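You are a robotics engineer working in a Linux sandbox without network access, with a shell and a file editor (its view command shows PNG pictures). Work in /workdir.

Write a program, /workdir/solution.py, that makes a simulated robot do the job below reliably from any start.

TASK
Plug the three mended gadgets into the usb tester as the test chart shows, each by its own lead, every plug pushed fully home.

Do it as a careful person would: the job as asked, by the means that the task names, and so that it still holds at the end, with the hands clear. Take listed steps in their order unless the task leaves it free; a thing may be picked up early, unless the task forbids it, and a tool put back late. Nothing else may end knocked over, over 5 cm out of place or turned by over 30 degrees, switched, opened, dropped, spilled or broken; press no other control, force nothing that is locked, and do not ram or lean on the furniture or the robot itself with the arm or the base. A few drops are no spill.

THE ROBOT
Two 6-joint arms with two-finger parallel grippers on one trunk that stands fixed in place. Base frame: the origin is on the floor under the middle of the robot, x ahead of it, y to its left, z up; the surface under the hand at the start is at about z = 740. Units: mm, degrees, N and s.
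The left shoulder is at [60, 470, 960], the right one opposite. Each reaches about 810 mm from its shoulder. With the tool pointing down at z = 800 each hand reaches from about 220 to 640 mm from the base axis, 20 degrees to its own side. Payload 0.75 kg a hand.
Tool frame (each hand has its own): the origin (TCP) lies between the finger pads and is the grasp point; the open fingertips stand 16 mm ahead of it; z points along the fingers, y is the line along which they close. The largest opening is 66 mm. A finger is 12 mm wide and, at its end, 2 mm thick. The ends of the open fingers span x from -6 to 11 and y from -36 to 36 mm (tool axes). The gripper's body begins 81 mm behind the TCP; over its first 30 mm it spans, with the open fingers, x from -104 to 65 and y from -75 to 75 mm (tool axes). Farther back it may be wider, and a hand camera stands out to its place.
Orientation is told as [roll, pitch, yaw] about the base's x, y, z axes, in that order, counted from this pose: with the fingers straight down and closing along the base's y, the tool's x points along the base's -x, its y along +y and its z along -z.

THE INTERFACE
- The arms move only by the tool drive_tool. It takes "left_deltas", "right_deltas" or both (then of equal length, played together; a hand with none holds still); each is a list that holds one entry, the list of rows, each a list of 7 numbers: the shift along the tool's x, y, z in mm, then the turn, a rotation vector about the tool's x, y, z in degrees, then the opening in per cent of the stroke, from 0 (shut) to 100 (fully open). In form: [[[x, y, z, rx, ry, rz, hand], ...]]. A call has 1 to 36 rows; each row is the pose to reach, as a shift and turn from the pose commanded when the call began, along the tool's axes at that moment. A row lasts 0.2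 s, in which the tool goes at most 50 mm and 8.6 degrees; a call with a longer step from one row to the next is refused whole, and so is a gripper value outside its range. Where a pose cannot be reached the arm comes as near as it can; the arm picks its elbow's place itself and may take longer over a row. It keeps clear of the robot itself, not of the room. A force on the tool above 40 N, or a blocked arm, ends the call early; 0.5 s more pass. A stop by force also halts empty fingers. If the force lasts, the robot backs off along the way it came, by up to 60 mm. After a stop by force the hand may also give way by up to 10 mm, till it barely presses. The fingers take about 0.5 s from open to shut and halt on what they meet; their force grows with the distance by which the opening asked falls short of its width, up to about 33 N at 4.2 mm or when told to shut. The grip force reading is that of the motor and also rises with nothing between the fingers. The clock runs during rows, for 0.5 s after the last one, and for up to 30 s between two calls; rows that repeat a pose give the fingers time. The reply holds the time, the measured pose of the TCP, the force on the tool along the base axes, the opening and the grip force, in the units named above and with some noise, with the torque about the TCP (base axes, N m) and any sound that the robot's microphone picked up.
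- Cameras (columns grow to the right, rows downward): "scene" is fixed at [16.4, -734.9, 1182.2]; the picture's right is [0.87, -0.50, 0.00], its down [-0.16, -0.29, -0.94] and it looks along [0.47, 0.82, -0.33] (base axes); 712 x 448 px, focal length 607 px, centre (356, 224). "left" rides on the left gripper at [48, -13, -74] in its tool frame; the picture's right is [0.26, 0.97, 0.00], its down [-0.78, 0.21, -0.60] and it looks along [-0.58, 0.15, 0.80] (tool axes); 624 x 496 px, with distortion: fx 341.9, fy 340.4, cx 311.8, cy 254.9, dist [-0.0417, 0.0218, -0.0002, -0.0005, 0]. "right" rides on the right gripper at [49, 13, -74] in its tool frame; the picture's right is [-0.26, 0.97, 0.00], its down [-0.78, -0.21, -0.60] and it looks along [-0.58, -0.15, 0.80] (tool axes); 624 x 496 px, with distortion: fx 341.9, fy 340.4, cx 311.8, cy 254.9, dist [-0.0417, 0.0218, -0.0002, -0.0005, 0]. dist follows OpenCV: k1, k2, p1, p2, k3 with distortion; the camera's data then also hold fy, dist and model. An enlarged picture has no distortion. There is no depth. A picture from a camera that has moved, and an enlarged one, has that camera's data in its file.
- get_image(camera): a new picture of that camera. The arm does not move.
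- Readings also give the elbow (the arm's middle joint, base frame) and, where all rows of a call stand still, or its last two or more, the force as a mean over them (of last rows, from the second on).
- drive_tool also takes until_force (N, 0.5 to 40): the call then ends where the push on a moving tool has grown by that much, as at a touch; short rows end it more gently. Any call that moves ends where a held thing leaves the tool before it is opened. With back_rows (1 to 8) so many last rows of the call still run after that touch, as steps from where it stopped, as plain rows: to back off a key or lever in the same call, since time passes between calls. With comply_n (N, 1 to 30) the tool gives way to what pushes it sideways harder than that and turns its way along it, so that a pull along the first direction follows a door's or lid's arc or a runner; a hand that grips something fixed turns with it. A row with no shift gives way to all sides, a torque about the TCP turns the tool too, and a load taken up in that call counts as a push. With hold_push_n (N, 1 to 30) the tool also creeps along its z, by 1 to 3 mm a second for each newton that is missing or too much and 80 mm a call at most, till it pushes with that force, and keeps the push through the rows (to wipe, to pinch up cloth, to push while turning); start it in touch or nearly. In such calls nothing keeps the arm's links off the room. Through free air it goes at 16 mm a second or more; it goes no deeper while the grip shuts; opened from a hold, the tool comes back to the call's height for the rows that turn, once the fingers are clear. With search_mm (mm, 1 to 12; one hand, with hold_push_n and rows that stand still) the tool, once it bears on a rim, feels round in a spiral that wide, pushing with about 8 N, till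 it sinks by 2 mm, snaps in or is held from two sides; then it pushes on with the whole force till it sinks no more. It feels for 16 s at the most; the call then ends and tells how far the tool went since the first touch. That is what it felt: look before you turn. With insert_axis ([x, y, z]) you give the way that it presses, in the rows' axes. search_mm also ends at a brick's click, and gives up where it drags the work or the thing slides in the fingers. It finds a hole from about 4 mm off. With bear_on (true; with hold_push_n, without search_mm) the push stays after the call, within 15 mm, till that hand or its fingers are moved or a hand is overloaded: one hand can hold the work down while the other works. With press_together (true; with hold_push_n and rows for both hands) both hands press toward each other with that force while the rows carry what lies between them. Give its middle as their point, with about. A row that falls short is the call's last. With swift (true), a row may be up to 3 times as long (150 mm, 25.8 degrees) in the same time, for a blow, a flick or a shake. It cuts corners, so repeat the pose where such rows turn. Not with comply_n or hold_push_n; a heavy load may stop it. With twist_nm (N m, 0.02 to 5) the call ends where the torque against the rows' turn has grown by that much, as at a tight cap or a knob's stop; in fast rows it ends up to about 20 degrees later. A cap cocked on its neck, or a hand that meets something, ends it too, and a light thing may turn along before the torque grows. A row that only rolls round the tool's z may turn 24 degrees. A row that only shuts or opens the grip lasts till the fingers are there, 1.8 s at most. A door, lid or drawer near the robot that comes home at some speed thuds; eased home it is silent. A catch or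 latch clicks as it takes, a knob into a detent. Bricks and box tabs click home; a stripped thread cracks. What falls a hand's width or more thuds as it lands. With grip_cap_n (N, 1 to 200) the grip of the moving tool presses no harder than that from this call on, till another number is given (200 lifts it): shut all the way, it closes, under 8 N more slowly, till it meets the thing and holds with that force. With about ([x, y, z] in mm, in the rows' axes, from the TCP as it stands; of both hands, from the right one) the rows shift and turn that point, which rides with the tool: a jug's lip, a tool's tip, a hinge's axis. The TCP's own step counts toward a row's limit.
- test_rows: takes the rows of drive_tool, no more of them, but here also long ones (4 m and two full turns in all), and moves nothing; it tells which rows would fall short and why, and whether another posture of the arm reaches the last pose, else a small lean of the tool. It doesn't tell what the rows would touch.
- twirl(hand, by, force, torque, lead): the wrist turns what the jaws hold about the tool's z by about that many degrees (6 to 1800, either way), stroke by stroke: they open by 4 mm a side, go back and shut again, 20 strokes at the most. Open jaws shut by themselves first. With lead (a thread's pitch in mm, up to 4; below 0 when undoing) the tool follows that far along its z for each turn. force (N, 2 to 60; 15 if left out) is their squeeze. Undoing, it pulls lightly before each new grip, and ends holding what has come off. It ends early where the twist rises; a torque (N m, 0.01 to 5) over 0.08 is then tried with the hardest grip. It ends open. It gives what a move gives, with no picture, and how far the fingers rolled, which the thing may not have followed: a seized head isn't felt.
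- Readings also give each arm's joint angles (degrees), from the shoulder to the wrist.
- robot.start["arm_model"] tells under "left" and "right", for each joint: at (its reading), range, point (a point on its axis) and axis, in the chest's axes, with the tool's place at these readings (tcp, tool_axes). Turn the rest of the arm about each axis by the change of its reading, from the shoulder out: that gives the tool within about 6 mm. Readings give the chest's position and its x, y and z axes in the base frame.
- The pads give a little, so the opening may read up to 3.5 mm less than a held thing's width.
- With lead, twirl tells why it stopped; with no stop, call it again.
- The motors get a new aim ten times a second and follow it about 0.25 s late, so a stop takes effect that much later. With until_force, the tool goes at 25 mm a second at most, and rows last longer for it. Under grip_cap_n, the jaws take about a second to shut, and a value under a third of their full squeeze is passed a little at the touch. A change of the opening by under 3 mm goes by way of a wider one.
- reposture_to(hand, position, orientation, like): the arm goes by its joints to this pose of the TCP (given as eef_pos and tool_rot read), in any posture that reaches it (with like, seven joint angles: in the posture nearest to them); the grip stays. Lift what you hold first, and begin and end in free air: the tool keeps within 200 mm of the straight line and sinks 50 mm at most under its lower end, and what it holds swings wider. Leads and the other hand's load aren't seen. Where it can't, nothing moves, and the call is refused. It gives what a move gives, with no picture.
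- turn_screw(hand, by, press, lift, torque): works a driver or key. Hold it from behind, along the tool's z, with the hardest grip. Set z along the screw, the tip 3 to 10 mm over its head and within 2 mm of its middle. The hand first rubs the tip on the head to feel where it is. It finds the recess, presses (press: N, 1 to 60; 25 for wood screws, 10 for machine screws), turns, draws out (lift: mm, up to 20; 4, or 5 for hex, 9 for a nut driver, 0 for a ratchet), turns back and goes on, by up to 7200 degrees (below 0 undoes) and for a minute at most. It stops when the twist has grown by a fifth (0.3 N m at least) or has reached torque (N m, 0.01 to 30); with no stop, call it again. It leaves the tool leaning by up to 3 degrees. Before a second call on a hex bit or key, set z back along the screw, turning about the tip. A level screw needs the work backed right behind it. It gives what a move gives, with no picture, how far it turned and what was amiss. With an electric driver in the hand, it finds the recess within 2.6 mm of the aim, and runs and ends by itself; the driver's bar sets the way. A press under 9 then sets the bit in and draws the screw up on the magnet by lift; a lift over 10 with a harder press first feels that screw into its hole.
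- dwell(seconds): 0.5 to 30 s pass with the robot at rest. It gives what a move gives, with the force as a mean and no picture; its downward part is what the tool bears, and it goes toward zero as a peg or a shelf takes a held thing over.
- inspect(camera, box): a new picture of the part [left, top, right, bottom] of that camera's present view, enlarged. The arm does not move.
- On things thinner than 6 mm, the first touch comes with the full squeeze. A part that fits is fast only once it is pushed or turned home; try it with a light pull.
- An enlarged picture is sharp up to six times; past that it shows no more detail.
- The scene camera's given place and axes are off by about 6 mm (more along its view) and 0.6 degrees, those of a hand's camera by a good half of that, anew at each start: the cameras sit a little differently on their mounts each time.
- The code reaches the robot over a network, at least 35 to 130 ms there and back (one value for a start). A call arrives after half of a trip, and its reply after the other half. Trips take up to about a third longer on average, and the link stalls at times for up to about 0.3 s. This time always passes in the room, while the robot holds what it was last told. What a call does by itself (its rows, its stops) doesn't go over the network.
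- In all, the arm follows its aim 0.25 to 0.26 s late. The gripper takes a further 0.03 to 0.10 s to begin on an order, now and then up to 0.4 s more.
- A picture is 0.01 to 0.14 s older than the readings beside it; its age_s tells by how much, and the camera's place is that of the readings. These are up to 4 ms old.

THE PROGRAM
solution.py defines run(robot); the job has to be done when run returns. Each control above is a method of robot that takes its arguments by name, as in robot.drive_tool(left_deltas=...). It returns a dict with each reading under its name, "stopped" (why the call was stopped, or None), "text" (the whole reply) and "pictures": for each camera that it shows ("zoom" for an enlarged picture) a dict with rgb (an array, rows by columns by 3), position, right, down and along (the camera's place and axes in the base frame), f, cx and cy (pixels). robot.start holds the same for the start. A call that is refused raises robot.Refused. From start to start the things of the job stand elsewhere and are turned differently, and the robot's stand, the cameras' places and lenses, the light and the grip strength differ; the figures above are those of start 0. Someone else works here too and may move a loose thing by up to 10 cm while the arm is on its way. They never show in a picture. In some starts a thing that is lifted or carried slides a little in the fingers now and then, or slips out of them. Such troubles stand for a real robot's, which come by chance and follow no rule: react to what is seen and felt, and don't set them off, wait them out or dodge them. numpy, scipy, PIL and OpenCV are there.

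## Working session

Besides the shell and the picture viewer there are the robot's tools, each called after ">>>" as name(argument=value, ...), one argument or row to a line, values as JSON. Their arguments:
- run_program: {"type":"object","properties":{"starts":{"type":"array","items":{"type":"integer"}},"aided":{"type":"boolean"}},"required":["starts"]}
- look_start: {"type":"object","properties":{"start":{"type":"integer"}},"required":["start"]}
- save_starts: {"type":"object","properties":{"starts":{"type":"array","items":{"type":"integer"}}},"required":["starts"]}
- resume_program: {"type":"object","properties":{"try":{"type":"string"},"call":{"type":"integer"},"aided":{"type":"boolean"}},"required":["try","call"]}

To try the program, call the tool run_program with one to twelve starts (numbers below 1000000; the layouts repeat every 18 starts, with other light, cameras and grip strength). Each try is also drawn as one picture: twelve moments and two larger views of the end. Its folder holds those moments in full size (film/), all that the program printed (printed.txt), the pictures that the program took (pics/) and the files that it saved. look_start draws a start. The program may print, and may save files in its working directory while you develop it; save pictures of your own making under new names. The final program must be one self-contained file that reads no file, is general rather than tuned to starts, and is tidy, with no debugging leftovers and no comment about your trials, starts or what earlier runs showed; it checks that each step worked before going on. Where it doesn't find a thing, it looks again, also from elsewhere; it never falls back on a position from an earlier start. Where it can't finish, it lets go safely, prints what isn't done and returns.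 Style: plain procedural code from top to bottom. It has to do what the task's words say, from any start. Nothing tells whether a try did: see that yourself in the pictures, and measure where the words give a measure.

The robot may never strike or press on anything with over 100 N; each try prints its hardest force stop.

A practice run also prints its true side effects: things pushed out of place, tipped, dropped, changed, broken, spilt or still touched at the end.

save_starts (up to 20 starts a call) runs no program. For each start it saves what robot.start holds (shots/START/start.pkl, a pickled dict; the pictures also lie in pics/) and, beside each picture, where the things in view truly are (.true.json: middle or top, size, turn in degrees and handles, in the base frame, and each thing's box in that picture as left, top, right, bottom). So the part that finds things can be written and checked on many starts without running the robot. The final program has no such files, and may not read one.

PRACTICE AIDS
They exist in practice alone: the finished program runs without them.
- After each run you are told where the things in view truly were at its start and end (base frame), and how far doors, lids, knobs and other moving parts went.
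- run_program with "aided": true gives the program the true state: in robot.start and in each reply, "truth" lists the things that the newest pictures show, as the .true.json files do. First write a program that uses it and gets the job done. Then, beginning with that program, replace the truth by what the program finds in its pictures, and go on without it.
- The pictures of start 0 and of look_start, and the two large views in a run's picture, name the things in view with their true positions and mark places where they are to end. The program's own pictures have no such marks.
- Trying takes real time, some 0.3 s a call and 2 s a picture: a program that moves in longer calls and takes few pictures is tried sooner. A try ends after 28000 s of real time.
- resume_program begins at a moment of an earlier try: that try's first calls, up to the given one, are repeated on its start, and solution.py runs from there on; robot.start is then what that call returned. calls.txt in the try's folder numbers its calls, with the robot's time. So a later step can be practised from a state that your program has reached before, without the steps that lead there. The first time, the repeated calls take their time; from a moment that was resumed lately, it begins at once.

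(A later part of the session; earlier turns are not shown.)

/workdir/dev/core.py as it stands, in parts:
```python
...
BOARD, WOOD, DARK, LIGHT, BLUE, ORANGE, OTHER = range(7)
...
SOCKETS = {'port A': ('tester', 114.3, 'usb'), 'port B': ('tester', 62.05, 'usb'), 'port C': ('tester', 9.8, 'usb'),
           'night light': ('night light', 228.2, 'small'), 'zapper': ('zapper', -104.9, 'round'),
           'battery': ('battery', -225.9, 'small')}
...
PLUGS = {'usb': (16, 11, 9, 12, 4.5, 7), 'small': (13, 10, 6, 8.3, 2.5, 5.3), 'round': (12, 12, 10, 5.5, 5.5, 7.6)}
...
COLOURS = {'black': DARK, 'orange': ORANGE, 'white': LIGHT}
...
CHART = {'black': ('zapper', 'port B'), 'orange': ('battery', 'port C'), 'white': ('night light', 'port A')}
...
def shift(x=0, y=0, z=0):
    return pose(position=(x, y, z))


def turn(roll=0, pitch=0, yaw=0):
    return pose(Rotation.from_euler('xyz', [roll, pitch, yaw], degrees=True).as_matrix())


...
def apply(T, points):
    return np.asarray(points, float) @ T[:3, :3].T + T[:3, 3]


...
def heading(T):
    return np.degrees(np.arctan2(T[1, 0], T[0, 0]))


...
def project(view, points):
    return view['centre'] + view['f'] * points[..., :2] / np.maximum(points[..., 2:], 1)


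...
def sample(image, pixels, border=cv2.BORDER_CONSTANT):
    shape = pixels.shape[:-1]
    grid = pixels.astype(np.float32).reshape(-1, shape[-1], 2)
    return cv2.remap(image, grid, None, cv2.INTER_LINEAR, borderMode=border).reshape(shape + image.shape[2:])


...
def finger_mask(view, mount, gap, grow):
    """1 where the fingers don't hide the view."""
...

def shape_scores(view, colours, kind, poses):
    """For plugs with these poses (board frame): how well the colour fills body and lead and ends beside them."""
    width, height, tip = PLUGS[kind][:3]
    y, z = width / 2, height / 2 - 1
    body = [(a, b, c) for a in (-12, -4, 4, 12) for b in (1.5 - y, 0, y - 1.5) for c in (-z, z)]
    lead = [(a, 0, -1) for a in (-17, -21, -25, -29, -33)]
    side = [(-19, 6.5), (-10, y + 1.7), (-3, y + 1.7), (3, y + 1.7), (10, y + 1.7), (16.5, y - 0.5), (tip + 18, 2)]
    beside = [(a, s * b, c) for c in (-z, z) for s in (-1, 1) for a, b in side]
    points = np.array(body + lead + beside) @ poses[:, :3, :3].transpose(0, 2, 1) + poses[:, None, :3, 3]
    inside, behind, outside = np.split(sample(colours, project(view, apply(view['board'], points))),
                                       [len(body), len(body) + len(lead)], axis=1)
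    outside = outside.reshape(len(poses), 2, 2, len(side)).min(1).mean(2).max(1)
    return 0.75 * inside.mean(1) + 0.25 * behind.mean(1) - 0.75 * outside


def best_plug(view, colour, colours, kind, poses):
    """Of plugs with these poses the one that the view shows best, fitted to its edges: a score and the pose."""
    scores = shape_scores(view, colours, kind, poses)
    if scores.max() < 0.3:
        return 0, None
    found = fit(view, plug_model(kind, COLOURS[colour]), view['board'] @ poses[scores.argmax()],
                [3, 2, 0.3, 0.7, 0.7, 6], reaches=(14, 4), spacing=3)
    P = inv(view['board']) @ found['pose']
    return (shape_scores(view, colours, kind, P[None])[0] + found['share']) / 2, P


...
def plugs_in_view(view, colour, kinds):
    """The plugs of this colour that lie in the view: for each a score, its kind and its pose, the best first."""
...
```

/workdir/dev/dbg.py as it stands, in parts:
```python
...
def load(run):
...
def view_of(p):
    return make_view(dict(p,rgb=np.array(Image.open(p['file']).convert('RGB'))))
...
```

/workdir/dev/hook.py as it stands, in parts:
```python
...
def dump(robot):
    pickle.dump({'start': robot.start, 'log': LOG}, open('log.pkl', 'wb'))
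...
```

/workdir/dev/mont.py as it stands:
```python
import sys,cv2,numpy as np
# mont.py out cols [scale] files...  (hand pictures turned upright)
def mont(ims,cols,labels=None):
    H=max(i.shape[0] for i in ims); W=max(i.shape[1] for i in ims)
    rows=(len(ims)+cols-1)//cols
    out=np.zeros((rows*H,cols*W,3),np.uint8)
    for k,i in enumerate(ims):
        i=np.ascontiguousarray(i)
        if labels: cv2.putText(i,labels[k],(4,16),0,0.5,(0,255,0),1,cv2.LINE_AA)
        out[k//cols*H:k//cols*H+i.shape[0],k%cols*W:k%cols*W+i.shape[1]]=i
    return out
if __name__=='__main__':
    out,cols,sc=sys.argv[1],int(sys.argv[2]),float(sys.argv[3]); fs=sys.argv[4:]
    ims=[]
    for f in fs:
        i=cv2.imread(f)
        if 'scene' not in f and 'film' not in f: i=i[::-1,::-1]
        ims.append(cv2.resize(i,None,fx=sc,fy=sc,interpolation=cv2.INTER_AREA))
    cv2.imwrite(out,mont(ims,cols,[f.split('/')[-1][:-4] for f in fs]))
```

```bash
cd /workdir/dev; cat > set3.py <<'E'
from dbg import *
S=pickle.load(open('set2.pkl','rb')); out=[]
for s in S:
    v=dict(f=s['f'],centre=s['centre'],board=s['board']); kind=s['k']
    col=s['col'].astype(np.float32)/255; bare=s['bare'].astype(np.float32)/255; free=s['free'].astype(np.float32)
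    width,height,tip=PLUGS[kind][:3]; y,z=width/2,height/2-1
    F=[]
    for P in (s['P'],s['P']@turn(yaw=180)):
        poses=np.array([P@shift(x,yy)@turn(yaw=a) for x in range(-9,10,3) for yy in (-4.5,-1.5,1.5,4.5,0) for a in (-7,3,13)])
        def at(img,pts): return sample(img,project(v,apply(v['board'],np.array(pts,float)@poses[:,:3,:3].transpose(0,2,1)+poses[:,None,:3,3])))
        body=[(a,b,c) for a in (-12,-4,4,12) for b in (1.5-y,0,y-1.5) for c in (-z,z)]
        lead=[(a,b,-1) for a in (-17,-21,-25,-29,-33,-37) for b in (-3,0,3)]
        side=[(-19,6.5),(-10,y+1.7),(-3,y+1.7),(3,y+1.7),(10,y+1.7),(16.5,y-.5),(tip+18,2)]
        beside=[(a,q*b,c) for c in(-z,z) for q in(-1,1) for a,b in side]
        ahead=[(14+tip+a,b,-1) for a in (3,7,11) for b in (-3,0,3)]
        o=at(col,beside).reshape(len(poses),2,2,len(side))
        F.append(dict(inside=at(col,body).mean(1),lead=at(col,lead).reshape(-1,6,3),leadb=at(bare,lead).reshape(-1,6,3),leadf=at(free,lead).reshape(-1,6,3),outside=o.min(1).mean(2).max(1),ahead=at(col,ahead).reshape(-1,3,3),aheadb=at(bare,ahead).reshape(-1,3,3)))
    out.append((s['run'],s['n'],s['c'],s['k'],s['kind'],F))
pickle.dump(out,open('set3.pkl','wb'))
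E
python3 set3.py; cat > set4.py <<'E'
import pickle,numpy as np
S=pickle.load(open('set3.pkl','rb'))
def old(f): return .75*f['inside']+.25*f['lead'][:,:5,1].mean(1)-.75*f['outside']
def rep(name,fn):
    o=[]
    for c in ('white','black','orange'):
        m=np.array([[fn(s[5][0]).max(),fn(s[5][1]).max()] for s in S if s[2]==c]); m=m[m.max(1)>.3]; d=m[:,0]-m[:,1]
        o.append(f"{c} n{len(d)} rev {(d<0).sum()} <.05 {(d<.05).sum()} med {np.median(d):.2f} sc {np.median(m[:,0]):.2f}")
    print(name,' | '.join(o))
if __name__=='__main__':
  rep('old',old)
  for w in (.1,.2,.3,.5):
    rep(f'bare behind {w}',lambda f: old(f)-w*f['leadb'][:,2:5].min(2).mean(1))
  for w in (.1,.2,.3,.5):
    rep(f'col ahead {w}',lambda f: old(f)-w*f['ahead'].max(2).mean(1))
  for w in (.1,.2,.3):
    rep(f'both {w}',lambda f: old(f)-w*f['ahead'].max(2).mean(1)-w*f['leadb'][:,2:5].min(2).mean(1))
  for w in (.1,.2,.3):
    rep(f'far lead {w}',lambda f: old(f)-w*f['ahead'].max(2).mean(1)-w*(1-f['lead'][:,2:6].max(2).mean(1)))
E
python3 set4.py
```

```text
old white n790 rev 73 <.05 123 med 0.16 sc 0.90 | black n401 rev 2 <.05 7 med 0.18 sc 0.90 | orange n685 rev 3 <.05 23 med 0.26 sc 0.94
bare behind 0.1 white n783 rev 47 <.05 81 med 0.22 sc 0.90 | black n401 rev 1 <.05 2 med 0.21 sc 0.89 | orange n685 rev 1 <.05 8 med 0.31 sc 0.94
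bare behind 0.2 white n781 rev 42 <.05 66 med 0.25 sc 0.90 | black n401 rev 1 <.05 2 med 0.23 sc 0.89 | orange n685 rev 1 <.05 5 med 0.34 sc 0.94
bare behind 0.3 white n779 rev 41 <.05 61 med 0.26 sc 0.90 | black n401 rev 1 <.05 2 med 0.24 sc 0.89 | orange n685 rev 1 <.05 5 med 0.35 sc 0.94
bare behind 0.5 white n778 rev 40 <.05 58 med 0.27 sc 0.90 | black n401 rev 1 <.05 2 med 0.25 sc 0.89 | orange n685 rev 1 <.05 5 med 0.37 sc 0.94
col ahead 0.1 white n790 rev 71 <.05 105 med 0.23 sc 0.89 | black n401 rev 1 <.05 4 med 0.23 sc 0.90 | orange n685 rev 1 <.05 18 med 0.32 sc 0.94
col ahead 0.2 white n790 rev 70 <.05 108 med 0.24 sc 0.89 | black n401 rev 1 <.05 4 med 0.24 sc 0.89 | orange n685 rev 1 <.05 17 med 0.33 sc 0.94
col ahead 0.3 white n790 rev 74 <.05 110 med 0.25 sc 0.89 | black n401 rev 1 <.05 4 med 0.25 sc 0.89 | orange n685 rev 1 <.05 17 med 0.33 sc 0.94
col ahead 0.5 white n790 rev 76 <.05 109 med 0.26 sc 0.89 | black n401 rev 1 <.05 5 med 0.25 sc 0.89 | orange n685 rev 1 <.05 17 med 0.33 sc 0.94
both 0.1 white n783 rev 50 <.05 73 med 0.27 sc 0.89 | black n401 rev 0 <.05 1 med 0.25 sc 0.89 | orange n685 rev 1 <.05 3 med 0.34 sc 0.94
both 0.2 white n781 rev 44 <.05 65 med 0.31 sc 0.89 | black n401 rev 0 <.05 1 med 0.28 sc 0.89 | orange n685 rev 1 <.05 2 med 0.37 sc 0.94
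both 0.3 white n779 rev 45 <.05 61 med 0.32 sc 0.89 | black n401 rev 0 <.05 1 med 0.29 sc 0.89 | orange n685 rev 1 <.05 2 med 0.38 sc 0.94
far lead 0.1 white n781 rev 63 <.05 87 med 0.29 sc 0.89 | black n401 rev 1 <.05 3 med 0.30 sc 0.89 | orange n685 rev 1 <.05 10 med 0.41 sc 0.94
far lead 0.2 white n773 rev 59 <.05 79 med 0.35 sc 0.89 | black n401 rev 2 <.05 3 med 0.37 sc 0.89 | orange n683 rev 1 <.05 6 med 0.49 sc 0.94
far lead 0.3 white n771 rev 57 <.05 76 med 0.39 sc 0.89 | black n400 rev 1 <.05 2 med 0.43 sc 0.89 | orange n681 rev 1 <.05 5 med 0.57 sc 0.94
```

```bash
cd /workdir/dev; cat > set5.py <<'E'
from dbg import *
import set4
S2=pickle.load(open('set2.pkl','rb')); S=set4.S
fn=lambda f: set4.old(f)-.3*f['leadb'][:,2:5].min(2).mean(1)-.1*f['ahead'].max(2).mean(1)
ims=[];labs=[]
for s,t in zip(S,S2):
    a,b=fn(s[5][0]).max(),fn(s[5][1]).max()
    if max(a,b)>.3 and a<b:
        v=dict(f=t['f'],centre=t['centre']); u=project(v,apply(t['board']@t['P'],[(0,0,0),(14,0,0)]))
        im=t['rgb'][...,::-1].copy(); cv2.circle(im,tuple(u[1].astype(int)),2,(0,255,0),-1); cv2.circle(im,tuple(u[0].astype(int)),2,(0,0,255),-1)
        r=int(norm(u[1]-u[0])*1.2+60)
        im=cv2.getRectSubPix(im,(2*r,2*r),tuple(map(float,u[0]))); ims.append(cv2.resize(im,(200,200))[::-1,::-1]); labs.append(f"{s[0][:3]}_{s[0][-3:]}:{s[1]} {a:.2f} {b:.2f}")
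cv2.imwrite('../v/a.png',mont(ims,8,labs)); print(len(ims))
E
python3 set5.py
```

```text
45
```

View /workdir/v/a.png

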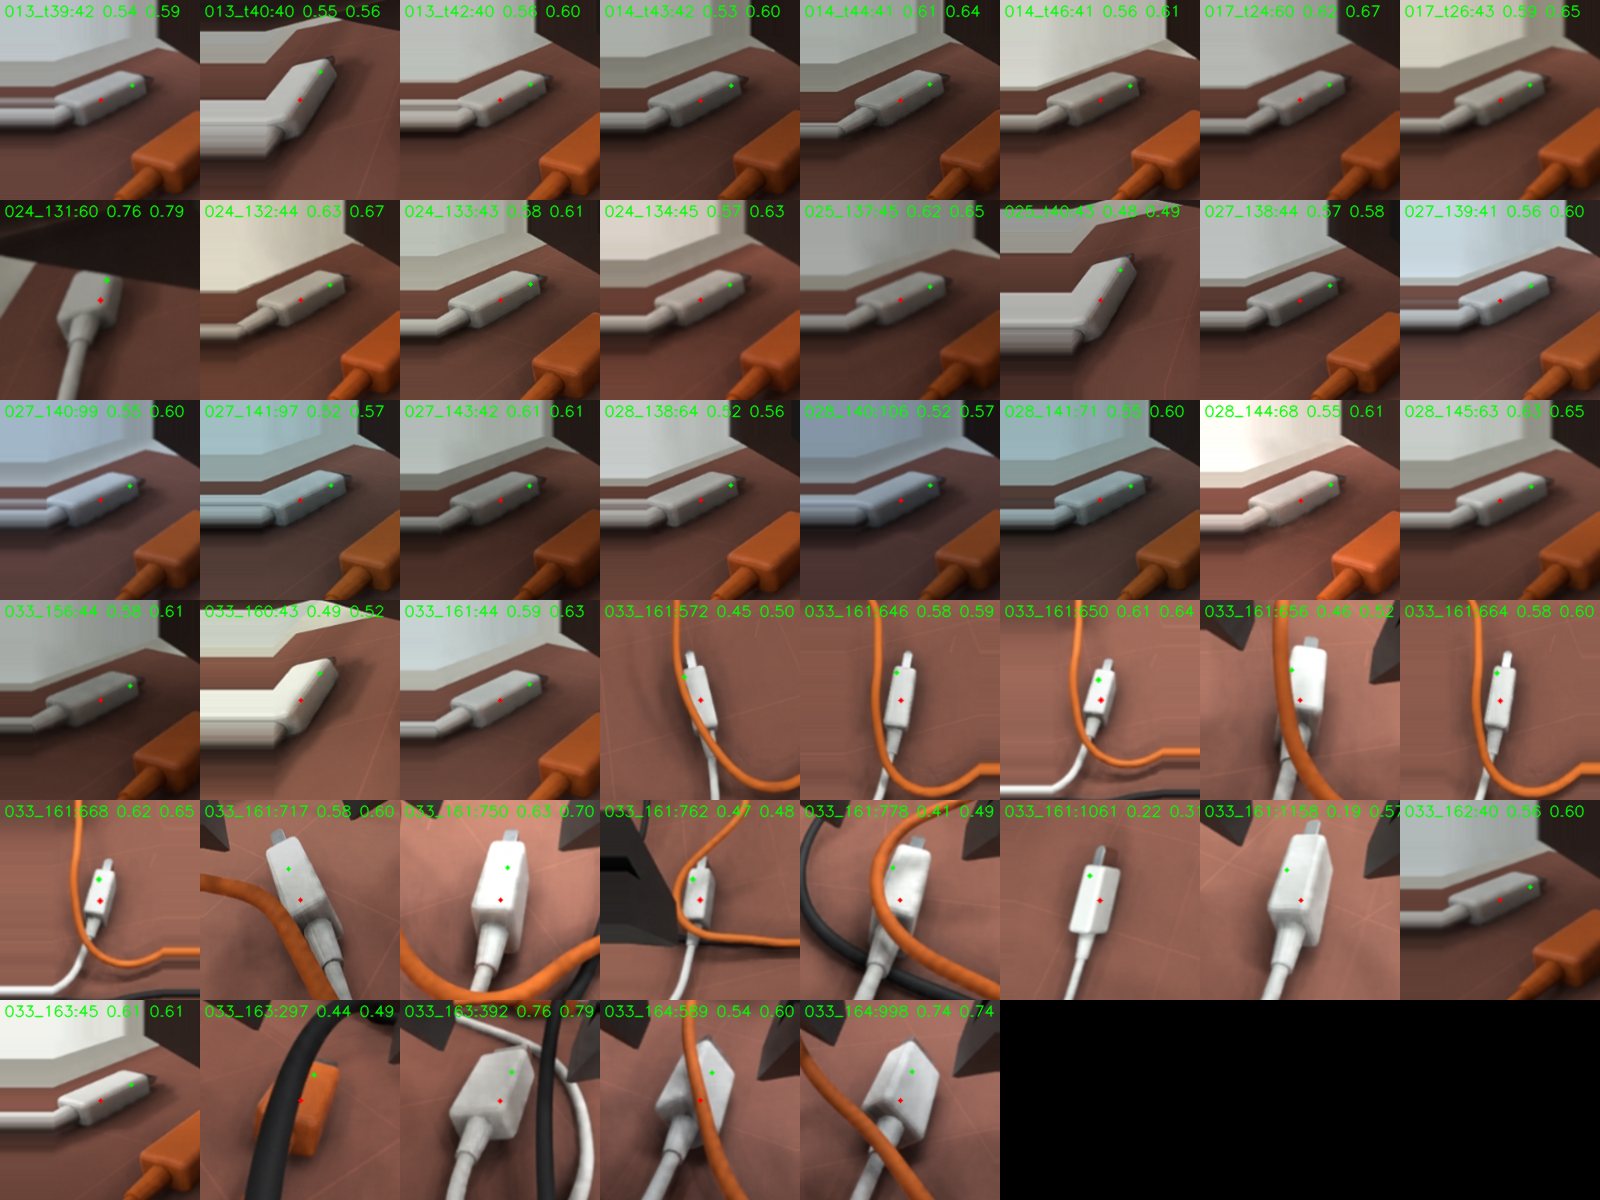

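```bash
cd /workdir; grep -v -E 'look (left|right)|push|poke|more|reach|standoff|mount|down|empty|in socket|saw orange|saw black' runs/033_start161/log.txt | awk '/DONE white night/{f=1} f' | cut -c1-190 | head -48; echo ======; grep -v -E 'look (left|right)|push|poke|more|reach|standoff|mount|down|empty|in socket|saw orange|saw black' runs/033_start163/log.txt | awk '/DONE white night/{f=1} f' | cut -c1-190 | head -36
```

```text
[249] DONE white night light 490.1
[254]   saw white usb 0.68 [-143.77  -93.98    5.49    0.06   -0.06   74.27] truth [-143.  -93.    5.] -106 tilt 90 [752.0, 763.0]
[256]   saw white usb 0.71 [-143.67  -94.05    5.47    0.08   -0.01 -105.48] truth [-143.  -93.    5.] -106 tilt 90 [752.0, 763.0]
[256] DIRECT white port A left -30.0 574.76 511.11
[260]   close 0.53 [-143.82  -93.9     5.62   -0.27   -0.12 -105.63] truth [-143.  -93.    5.] -106 tilt 90 [752.0, 763.0]
[260] TROUBLE another lead lies against the white usb plug
[263]   saw white usb 0.6 [-143.63  -93.89    5.47   -0.04   -0.02   73.45] truth [-143.  -93.    5.] -106 tilt 90 [752.0, 763.0]
[265]   saw white usb 0.69 [-143.88  -93.9     5.51   -0.04   -0.02   73.84] truth [-143.  -93.    5.] -106 tilt 90 [752.0, 763.0]
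[267]   saw white usb 0.63 [-143.65  -93.95    5.47   -0.03   -0.01   73.84] truth [-143.  -93.    5.] -106 tilt 90 [752.0, 763.0]
[269]   saw white usb 0.69 [-143.97  -95.11    5.46    0.02    0.02 -104.99] truth [-143.  -93.    5.] -106 tilt 90 [752.0, 763.0]
[271]   saw white usb 0.76 [-143.79  -93.67    5.44   -0.05   -0.14 -105.82] truth [-143.  -93.    5.] -106 tilt 90 [752.0, 763.0]
[273]   saw white usb 0.56 [-143.97  -93.79    5.49    0.     -0.07   75.41] truth [-143.  -93.    5.] -106 tilt 90 [752.0, 763.0]
[273] LAY FLAT white usb 4 [-144.17  -94.01    9.      0.      0.     73.84] truth [-143.  -93.    5.] -106 tilt 90 [752.0, 763.0] ('right', array([ -1.93,   0.  ,  13.68,   0.  , -15.  ,   
[278]   gap 14.8
[283]   saw white usb 0.86 [-138.73   29.67    5.49    0.13    0.03  174.98] truth [-136.   31.    6.] 175 tilt 89 [752.0, 764.0]
[283] DIRECT white port A left -20.0 584.33 532.93
[287]   close 0.82 [-138.9    29.89    5.75    0.16    0.08  174.77] truth [-136.   31.    6.] 175 tilt 89 [752.0, 764.0]
[291]   held 15.1 0.36 slip [-0.33  0.11  0.58  0.95  0.65  1.04]
[293] FAULT port A [-14.81  64.63  59.54   0.     0.   -42.72]
[295] TROUBLE fake slip
[303]   saw white usb 0.53 [-15.5  -19.37   5.5    0.01  -0.04 -76.8 ] truth [-18. -19.  12.] -59 tilt 64 [748.0, 779.0]
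[305]   saw white usb 0.86 [-18.51 -19.79   5.5   -0.1    0.07 -62.92] truth [-18. -19.  12.] -59 tilt 64 [748.0, 779.0]
[305] DIRECT white port A left -30.0 542.47 511.11
[309]   close 0.46 [-19.15 -21.28   5.42   0.06   0.24 -56.36] truth [-18. -19.  12.] -59 tilt 64 [748.0, 779.0]
[314]   held 14.9 0.18 slip [-0.54  0.43  3.39  0.17 18.92  0.07]
[316] FAULT port A [ 3.56  9.85 53.1   0.    0.   -7.55]
[318] TROUBLE fake slip
[326]   saw white usb 0.69 [-11.82 -24.38   5.52  -0.14   0.06 -21.3 ] truth [-12. -23.   9.] -20 tilt 90 [752.0, 769.0]
[326] DIRECT white port A left -30.0 571.59 511.11
[330]   close 0.54 [-10.53 -24.97   5.56   0.09   0.13 -22.53] truth [-12. -23.   9.] -20 tilt 90 [752.0, 769.0]
[332] TROUBLE the left hand doesn't hold the plug
[340]   saw white usb 0.74 [-11.74 -24.73   5.51  -0.14   0.08 -24.19] truth [-12. -23.   9.] -23 tilt 90 [752.0, 769.0]
[343]   saw white usb 0.71 [ 50.76 255.54   5.53   0.01   0.01   0.25] truth [-12. -23.   9.] -23 tilt 90 [752.0, 769.0]
[346]   saw white usb 0.51 [ -4.76 -26.01   5.47  -0.09   0.04 158.12] truth [-12. -23.   9.] -23 tilt 90 [752.0, 769.0]
[348]   saw white usb 0.77 [-10.45 -24.84   5.52  -0.2    0.04 -23.51] truth [-12. -23.   9.] -23 tilt 90 [752.0, 769.0]
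[348] LAY FLAT white usb 3 [ -6.57 -24.71   9.     0.     0.   -24.19] truth [-12. -23.   9.] -23 tilt 90 [752.0, 769.0] ('right', array([ -5.56,   0.  ,  13.75,   0.  , -30.  ,   0.  ]), ar
[353]   gap 17.7
[358]   saw white usb 0.66 [-43.73   9.82   5.48  -0.05  -0.07   5.34] truth [-45.  11.   9.] 7 tilt 90 [752.0, 771.0]
[358] DIRECT white port A left -30.0 567.55 511.11
[362]   close 0.63 [-39.31  12.09   5.37  -0.04  -0.25   6.6 ] truth [-45.  11.   9.] 7 tilt 90 [752.0, 771.0]
[365] TROUBLE the left hand doesn't hold the plug
[369] RECHECK night light False -0.9 truth [ 41. 227.  33.] -1 tilt 92 [779.0, 791.0]
[371] RECHECK port B False -4.9 truth [39. 62. 33.] -5 tilt 92 [778.0, 792.0]
[383] RECHECK port B False -0.3 truth [39. 61. 33.] 0 tilt 92 [779.0, 792.0]
[387] RECHECK zapper False -1.0 truth [  41. -104.   33.] -1 tilt 93 [778.0, 792.0]
[389] RECHECK battery False -0.4 truth [  39. -226.   34.] -1 tilt 91 [780.0, 791.0]
[396]   saw white usb 0.52 [-46.85  13.43   5.5   -0.04  -0.02 179.68] truth [-46.  13.   9.] 0 tilt 90 [752.0, 770.0]
[400]   saw white usb 0.77 [-44.06  13.49   5.47   0.06  -0.02   0.28] truth [-46.  13.   9.] 0 tilt 90 [752.0, 770.0]
======
[323] DONE white night light 612.4
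[328]   saw white usb 0.79 [-139.01  -87.8     5.47   -0.03   -0.13  -95.66] truth [-136.  -88.    5.] -96 tilt 90 [752.0, 763.0]
[330]   saw white usb 0.66 [-138.81  -88.06    5.48   -0.04   -0.     83.45] truth [-136.  -88.    5.] -96 tilt 90 [752.0, 763.0]
[330] RELAY white port A right [ -1.93   0.    13.68   0.   -15.     0.  ] [-115.   -20.     5.5    0.     0.     0. ]
[333]   close 0.66 [-139.09  -87.92    5.52    0.07    0.21   84.06] truth [-136.  -88.    5.] -96 tilt 90 [752.0, 763.0]
[337]   held 15.0 0.19 slip [ 0.56 -0.    1.44  0.59  3.22 -1.4 ]
[344]   saw white usb 0.72 [-121.74  -27.2     5.54    0.      0.08 -176.45] truth [-121.  -26.   12.] -170 tilt 65 [748.0, 780.0]
[344] RELAY white port A right [ 2.2  0.  12.4  0.  -0.   0. ] [-140.    20.     5.5    0.     0.     0. ]
[347]   close 0.71 [-124.26  -24.35    5.53    0.11   -0.02 -166.13] truth [-121.  -26.   12.] -170 tilt 65 [748.0, 780.0]
[351]   held 15.0 0.36 slip [-0.52 -0.08  6.29 -2.11 25.07 -1.41]
[360]   saw white usb 0.69 [-144.71   25.67    5.52    0.15    0.04   38.35] truth [-143.   24.    9.] 37 tilt 90 [752.0, 769.0]
[360] DIRECT white port A left -30.0 531.97 484.1
[363]   close 0.61 [-142.41   27.87    5.56   -0.05   -0.21   36.48] truth [-143.   24.    9.] 37 tilt 90 [752.0, 769.0]
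[365] TROUBLE the left hand doesn't hold the plug
[369]   saw white usb 0.76 [-144.72   25.91    5.54    0.14   -0.03   38.35] truth [-143.   25.    9.] 37 tilt 90 [752.0, 769.0]
[371]   saw white usb 0.57 [-141.62   26.97    5.51   -0.04    0.01 -142.89] truth [-143.   25.    9.] 37 tilt 90 [752.0, 769.0]
[374]   saw white usb 0.63 [-144.13   25.47    5.47    0.04   -0.09 -143.53] truth [-143.   25.    9.] 37 tilt 90 [752.0, 769.0]
[377]   saw white usb 0.84 [-143.38   26.1     5.54    0.16   -0.01   37.59] truth [-143.   25.    9.] 37 tilt 90 [752.0, 769.0]
[377] LAY FLAT white usb 4 [-142.9    26.2     9.      0.      0.     38.35] truth [-143.   25.    9.] 37 tilt 90 [752.0, 769.0] ('left', array([ -5.56,   0.  ,  13.75,   0.  , -30.  ,   0. 
[384]   gap 17.5
[389]   saw white usb 0.85 [-75.04  43.27   5.59   0.34   0.01  51.28] truth [-74.  43.   8.] 51 tilt 90 [752.0, 769.0]
[389] DIRECT white port A left -30.0 565.27 484.1
[392]   close 0.61 [-73.66  44.76   5.54  -0.09   0.01  48.  ] truth [-74.  43.   8.] 51 tilt 90 [752.0, 769.0]
[392] TROUBLE another lead lies against the white usb plug
[394]   saw white usb 0.82 [-74.86  43.51   5.58   0.29   0.02  51.54] truth [-74.  43.   8.] 51 tilt 90 [752.0, 769.0]
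[396]   saw white usb 0.75 [ -75.27   42.32    5.53   -0.09   -0.02 -130.02] truth [-74.  43.   8.] 51 tilt 90 [752.0, 769.0]
[399]   saw white usb 0.46 [-73.47  44.27   5.51  -0.05   0.    48.69] truth [-74.  43.   8.] 51 tilt 90 [752.0, 769.0]
[402]   saw white usb 0.85 [-73.76  43.87   5.52  -0.01  -0.02  51.07] truth [-74.  43.   8.] 51 tilt 90 [752.0, 769.0]
[402] LAY FLAT white usb 4 [-75.08  43.34   9.     0.     0.    51.54] truth [-74.  43.   8.] 51 tilt 90 [752.0, 769.0] ('right', array([ -5.56,   0.  ,  13.75,   0.  , -30.  ,   0.  ]), arr
[409]   gap 17.2
[415]   saw white usb 0.81 [-108.19   52.09    5.57    0.3     0.07   42.43] truth [-108.   51.    8.] 42 tilt 90 [752.0, 769.0]
[415] DIRECT white port A left -30.0 527.81 484.1
[418]   close 0.65 [-107.02   52.88    5.53   -0.09    0.05   38.83] truth [-108.   51.    8.] 42 tilt 90 [752.0, 769.0]
[418] TROUBLE another lead lies against the white usb plug
[420]   saw white usb 0.81 [-108.25   52.07    5.57    0.3     0.05   42.48] truth [-108.   51.    8.] 42 tilt 90 [752.0, 769.0]
[422]   saw white usb 0.73 [-108.48   50.94    5.49   -0.03    0.02 -138.87] truth [-108.   51.    8.] 42 tilt 90 [752.0, 769.0]
```

```bash
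cd /workdir; cp dev/core.py dev/core_old.py; python3 - <<'E'
import re
p='src/d_look.py'; s=open(p).read()
a=s.index('def shape_scores'); b=s.index('def best_plug')
s=s[:a]+'''def shape_scores(view, colours, kind, poses):
    """For plugs with these poses (board frame): how well the colour fills body and lead and ends beside them.

    Bare board where the lead should run counts against a pose, as a shiny tip may pass for the start of a lead.
    """
    def shown(image, points):
        points = np.array(points) @ poses[:, :3, :3].transpose(0, 2, 1) + poses[:, None, :3, 3]
        return sample(image, project(view, apply(view['board'], points)))

    width, height, tip = PLUGS[kind][:3]
    y, z = width / 2, height / 2 - 1
    side = [(-19, 6.5), (-10, y + 1.7), (-3, y + 1.7), (3, y + 1.7), (10, y + 1.7), (16.5, y - 0.5), (tip + 18, 2)]
    body = shown(colours, [(a, b, c) for a in (-12, -4, 4, 12) for b in (1.5 - y, 0, y - 1.5) for c in (-z, z)])
    lead = shown(colours, [(a, 0, -1) for a in (-17, -21, -25, -29, -33)])
    beside = shown(colours, [(a, s * b, c) for c in (-z, z) for s in (-1, 1) for a, b in side])
    bare = shown(view['materials'][..., BOARD], [(a, b, -1) for a in (-25, -29, -33) for b in (-3, 0, 3)])
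    return 0.75 * body.mean(1) + 0.25 * lead.mean(1) - 0.3 * bare.reshape(-1, 3, 3).min(2).mean(1) \\
        - 0.75 * beside.reshape(-1, 2, 2, len(side)).min(1).mean(2).max(1)


'''+s[b:]
open(p,'w').write(s)
E
./build.sh dev/hook.py; cp dev/clean_3.py solution.py
cat > dev/set6.py <<'E'
import sys; which=sys.argv[1]
from dbg import *
import core_old, core
M={'old':core_old,'new':core}[which]
S=[s for s in pickle.load(open('set1.pkl','rb')) if s['kind']=='far']; seen={}; out=[]
for s in S:
    key=(s['run'],tuple((t['p'][:2]/8).round().tobytes() for (c,k),t in sorted(s['truth'].items()) if c=='white' and k=='usb'),tuple((inv(s['board'])[:2,3]/15).round()),len(s['done']))
    if key in seen or (s['run'][:3] in('033','027') and s['n']>480): continue
    seen[key]=1
    v=view_of(s['pic']); v['free']=finger_mask(v,s['mount'],s['gap'],8); v['board']=s['board']
    for c in COLOURS:
        kinds=[SOCKETS[x][2] for x in CHART[c] if x not in s['done']]
        if not kinds: continue
        out.append((s['run'],s['n'],c,kinds,M.plugs_in_view(v,c,kinds),s['truth']))
pickle.dump(out,open(f'set6_{which}.pkl','wb')); print(len(out))
E
cd dev; (OMP_NUM_THREADS=1 python3 set6.py old & OMP_NUM_THREADS=1 python3 set6.py new; wait) 
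```

```text
1609
1609
```

```bash
cd /workdir/dev; cat > set7.py <<'E'
from dbg import *
for w in sys.argv[1:]:
    R=pickle.load(open(f'set6_{w}.pkl','rb')); C={}; L=[]
    for run,n,c,kinds,found,truth in R:
        got=set()
        for sc,k,P in found:
            if k in got: continue
            got.add(k)
            near=[(kk,t) for (cc,kk),t in truth.items() if cc==c and norm(t['p'][:2]-P[:2,3])<12 and t['p'][2]<20]
            if not near: cat='false'
            else:
                kk,t=near[0]; d=abs((heading(P)-t['yaw']+180)%360-180); flat=t['z'][1]-t['z'][0]<13.5
                cat=('kind' if kk!=k else 'rev' if d>60 else 'ok')+('' if flat else '_tilted')
            b='>.62' if sc>.62 else '<.62'
            C[cat,b]=C.get((cat,b),0)+1
            if sc>.62 and not cat.startswith('ok'): L.append(f'{run[:3]}_{run[9:]}:{n} {c} {k} {cat} {sc:.2f} {P[:2,3].round()}')
    print(w,sorted(C.items())); print('   '+'\n   '.join(L))
E
python3 set7.py old new
```

```text
old [(('false', '<.62'), 20), (('false', '>.62'), 16), (('kind', '<.62'), 23), (('kind', '>.62'), 3), (('ok', '<.62'), 13), (('ok', '>.62'), 906), (('ok_tilted', '<.62'), 13), (('ok_tilted', '>.62'), 91), (('rev', '<.62'), 14), (('rev', '>.62'), 4), (('rev_tilted', '<.62'), 7), (('rev_tilted', '>.62'), 4)]
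   013_41:40 orange small kind 0.63 [-85. 202.]
   024_131:42 orange small kind 0.62 [-85. 202.]
   027_140:96 orange small kind 0.63 [-84. 202.]
   027_141:38 black round false 0.68 [ 37. -97.]
   027_141:40 black round false 0.69 [  36. -106.]
   033_156:349 white usb rev_tilted 0.67 [-20.  48.]
   033_160:226 orange usb false 0.80 [-36.  62.]
   033_161:254 white usb rev 0.68 [-144.  -94.]
   033_161:265 white usb rev 0.69 [-144.  -94.]
   033_161:267 white usb rev 0.64 [-144.  -94.]
   033_161:343 white usb false 0.70 [ 51. 256.]
   033_161:469 orange usb false 0.63 [ 9. 82.]
   033_161:469 white usb false 0.70 [ 49. 248.]
   033_161:479 white usb false 0.63 [ 45. 250.]
   033_162:366 white usb false 0.73 [ 52. 240.]
   033_162:449 white small false 0.75 [ 52. 230.]
   033_163:103 orange usb false 0.76 [ -2. -94.]
   033_163:127 orange usb false 0.73 [ -1. -97.]
   033_163:135 orange usb false 0.75 [ -4. -95.]
   033_163:140 orange small false 0.64 [  -3. -118.]
   033_163:145 orange usb false 0.68 [  -1. -100.]
   033_163:149 orange usb false 0.78 [  4. -94.]
   033_163:330 white usb rev 0.66 [-139.  -88.]
   033_163:374 white usb rev_tilted 0.63 [-144.   25.]
   033_163:396 white usb rev_tilted 0.75 [-75.  42.]
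   033_163:422 white usb rev_tilted 0.73 [-108.   51.]
   033_164:165 orange usb false 0.70 [-1. 75.]
new [(('false', '<.62'), 21), (('false', '>.62'), 16), (('kind', '<.62'), 23), (('kind', '>.62'), 3), (('ok', '<.62'), 14), (('ok', '>.62'), 921), (('ok_tilted', '<.62'), 19), (('ok_tilted', '>.62'), 94), (('rev', '<.62'), 1)]
   013_41:40 orange small kind 0.63 [-85. 202.]
   024_131:42 orange small kind 0.62 [-85. 202.]
   027_140:96 orange small kind 0.63 [-84. 202.]
   027_141:38 black round false 0.69 [ 37. -97.]
   027_141:40 black round false 0.69 [  36. -106.]
   033_160:226 orange usb false 0.80 [-36.  62.]
   033_161:343 white usb false 0.70 [ 51. 256.]
   033_161:469 orange usb false 0.63 [ 9. 82.]
   033_161:469 white usb false 0.70 [ 49. 248.]
   033_161:479 white usb false 0.63 [ 45. 250.]
   033_162:366 white usb false 0.73 [ 52. 240.]
   033_162:449 white small false 0.75 [ 52. 230.]
   033_163:103 orange usb false 0.76 [ -2. -94.]
   033_163:127 orange usb false 0.72 [ -1. -97.]
   033_163:135 orange usb false 0.75 [ -4. -95.]
   033_163:140 orange small false 0.64 [  -3. -118.]
   033_163:145 orange usb false 0.68 [  -1. -100.]
   033_163:149 orange usb false 0.78 [  4. -94.]
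   033_164:165 orange usb false 0.70 [-1. 75.]
```

```bash
cd /workdir; python3 - <<'E'
import re,glob,numpy as np
rows=[]
for f in sorted(glob.glob('runs/0[23]*/log.txt')):
    prev=False
    for l in open(f):
        m=re.match(r'\[(\d+)\]\s+down \[([^\]]*)\]',l)
        if m: rows.append((f.split('/')[1],m[1],not prev,np.array(m[2].split(),float)))
        prev=bool(m)
for first in (True,False):
    z=np.array([r[3][2] for r in rows if r[2]==first and r[0][:3]!='033']); print(first,len(z),np.percentile(z,[0,1,50,99,100]).round(1))
for r in rows:
    if r[3][2]>4.5: print(r[0],r[1],r[2],r[3][:3])
E
```

```text
True 289 [-11.1  -5.   -0.2   3.3   4.2]
False 253 [-4.8 -4.4 -0.6  3.   4.4]
033_start161 492 True [3.04 1.9  5.44]
033_start162 350 True [ 5.42 -1.49  9.79]
033_start163 179 True [2.35 2.05 6.97]
033_start163 181 False [-0.64  1.03  5.49]
033_start163 182 True [0.26 0.44 5.38]
033_start163 183 True [1.56 1.05 5.47]
033_start163 278 True [ 1.33 -0.99  4.81]
033_start163 578 True [ 0.96 -0.9   4.6 ]
033_start163 579 False [1.44 1.31 4.6 ]
033_start163 637 True [2.46 2.68 6.9 ]
```

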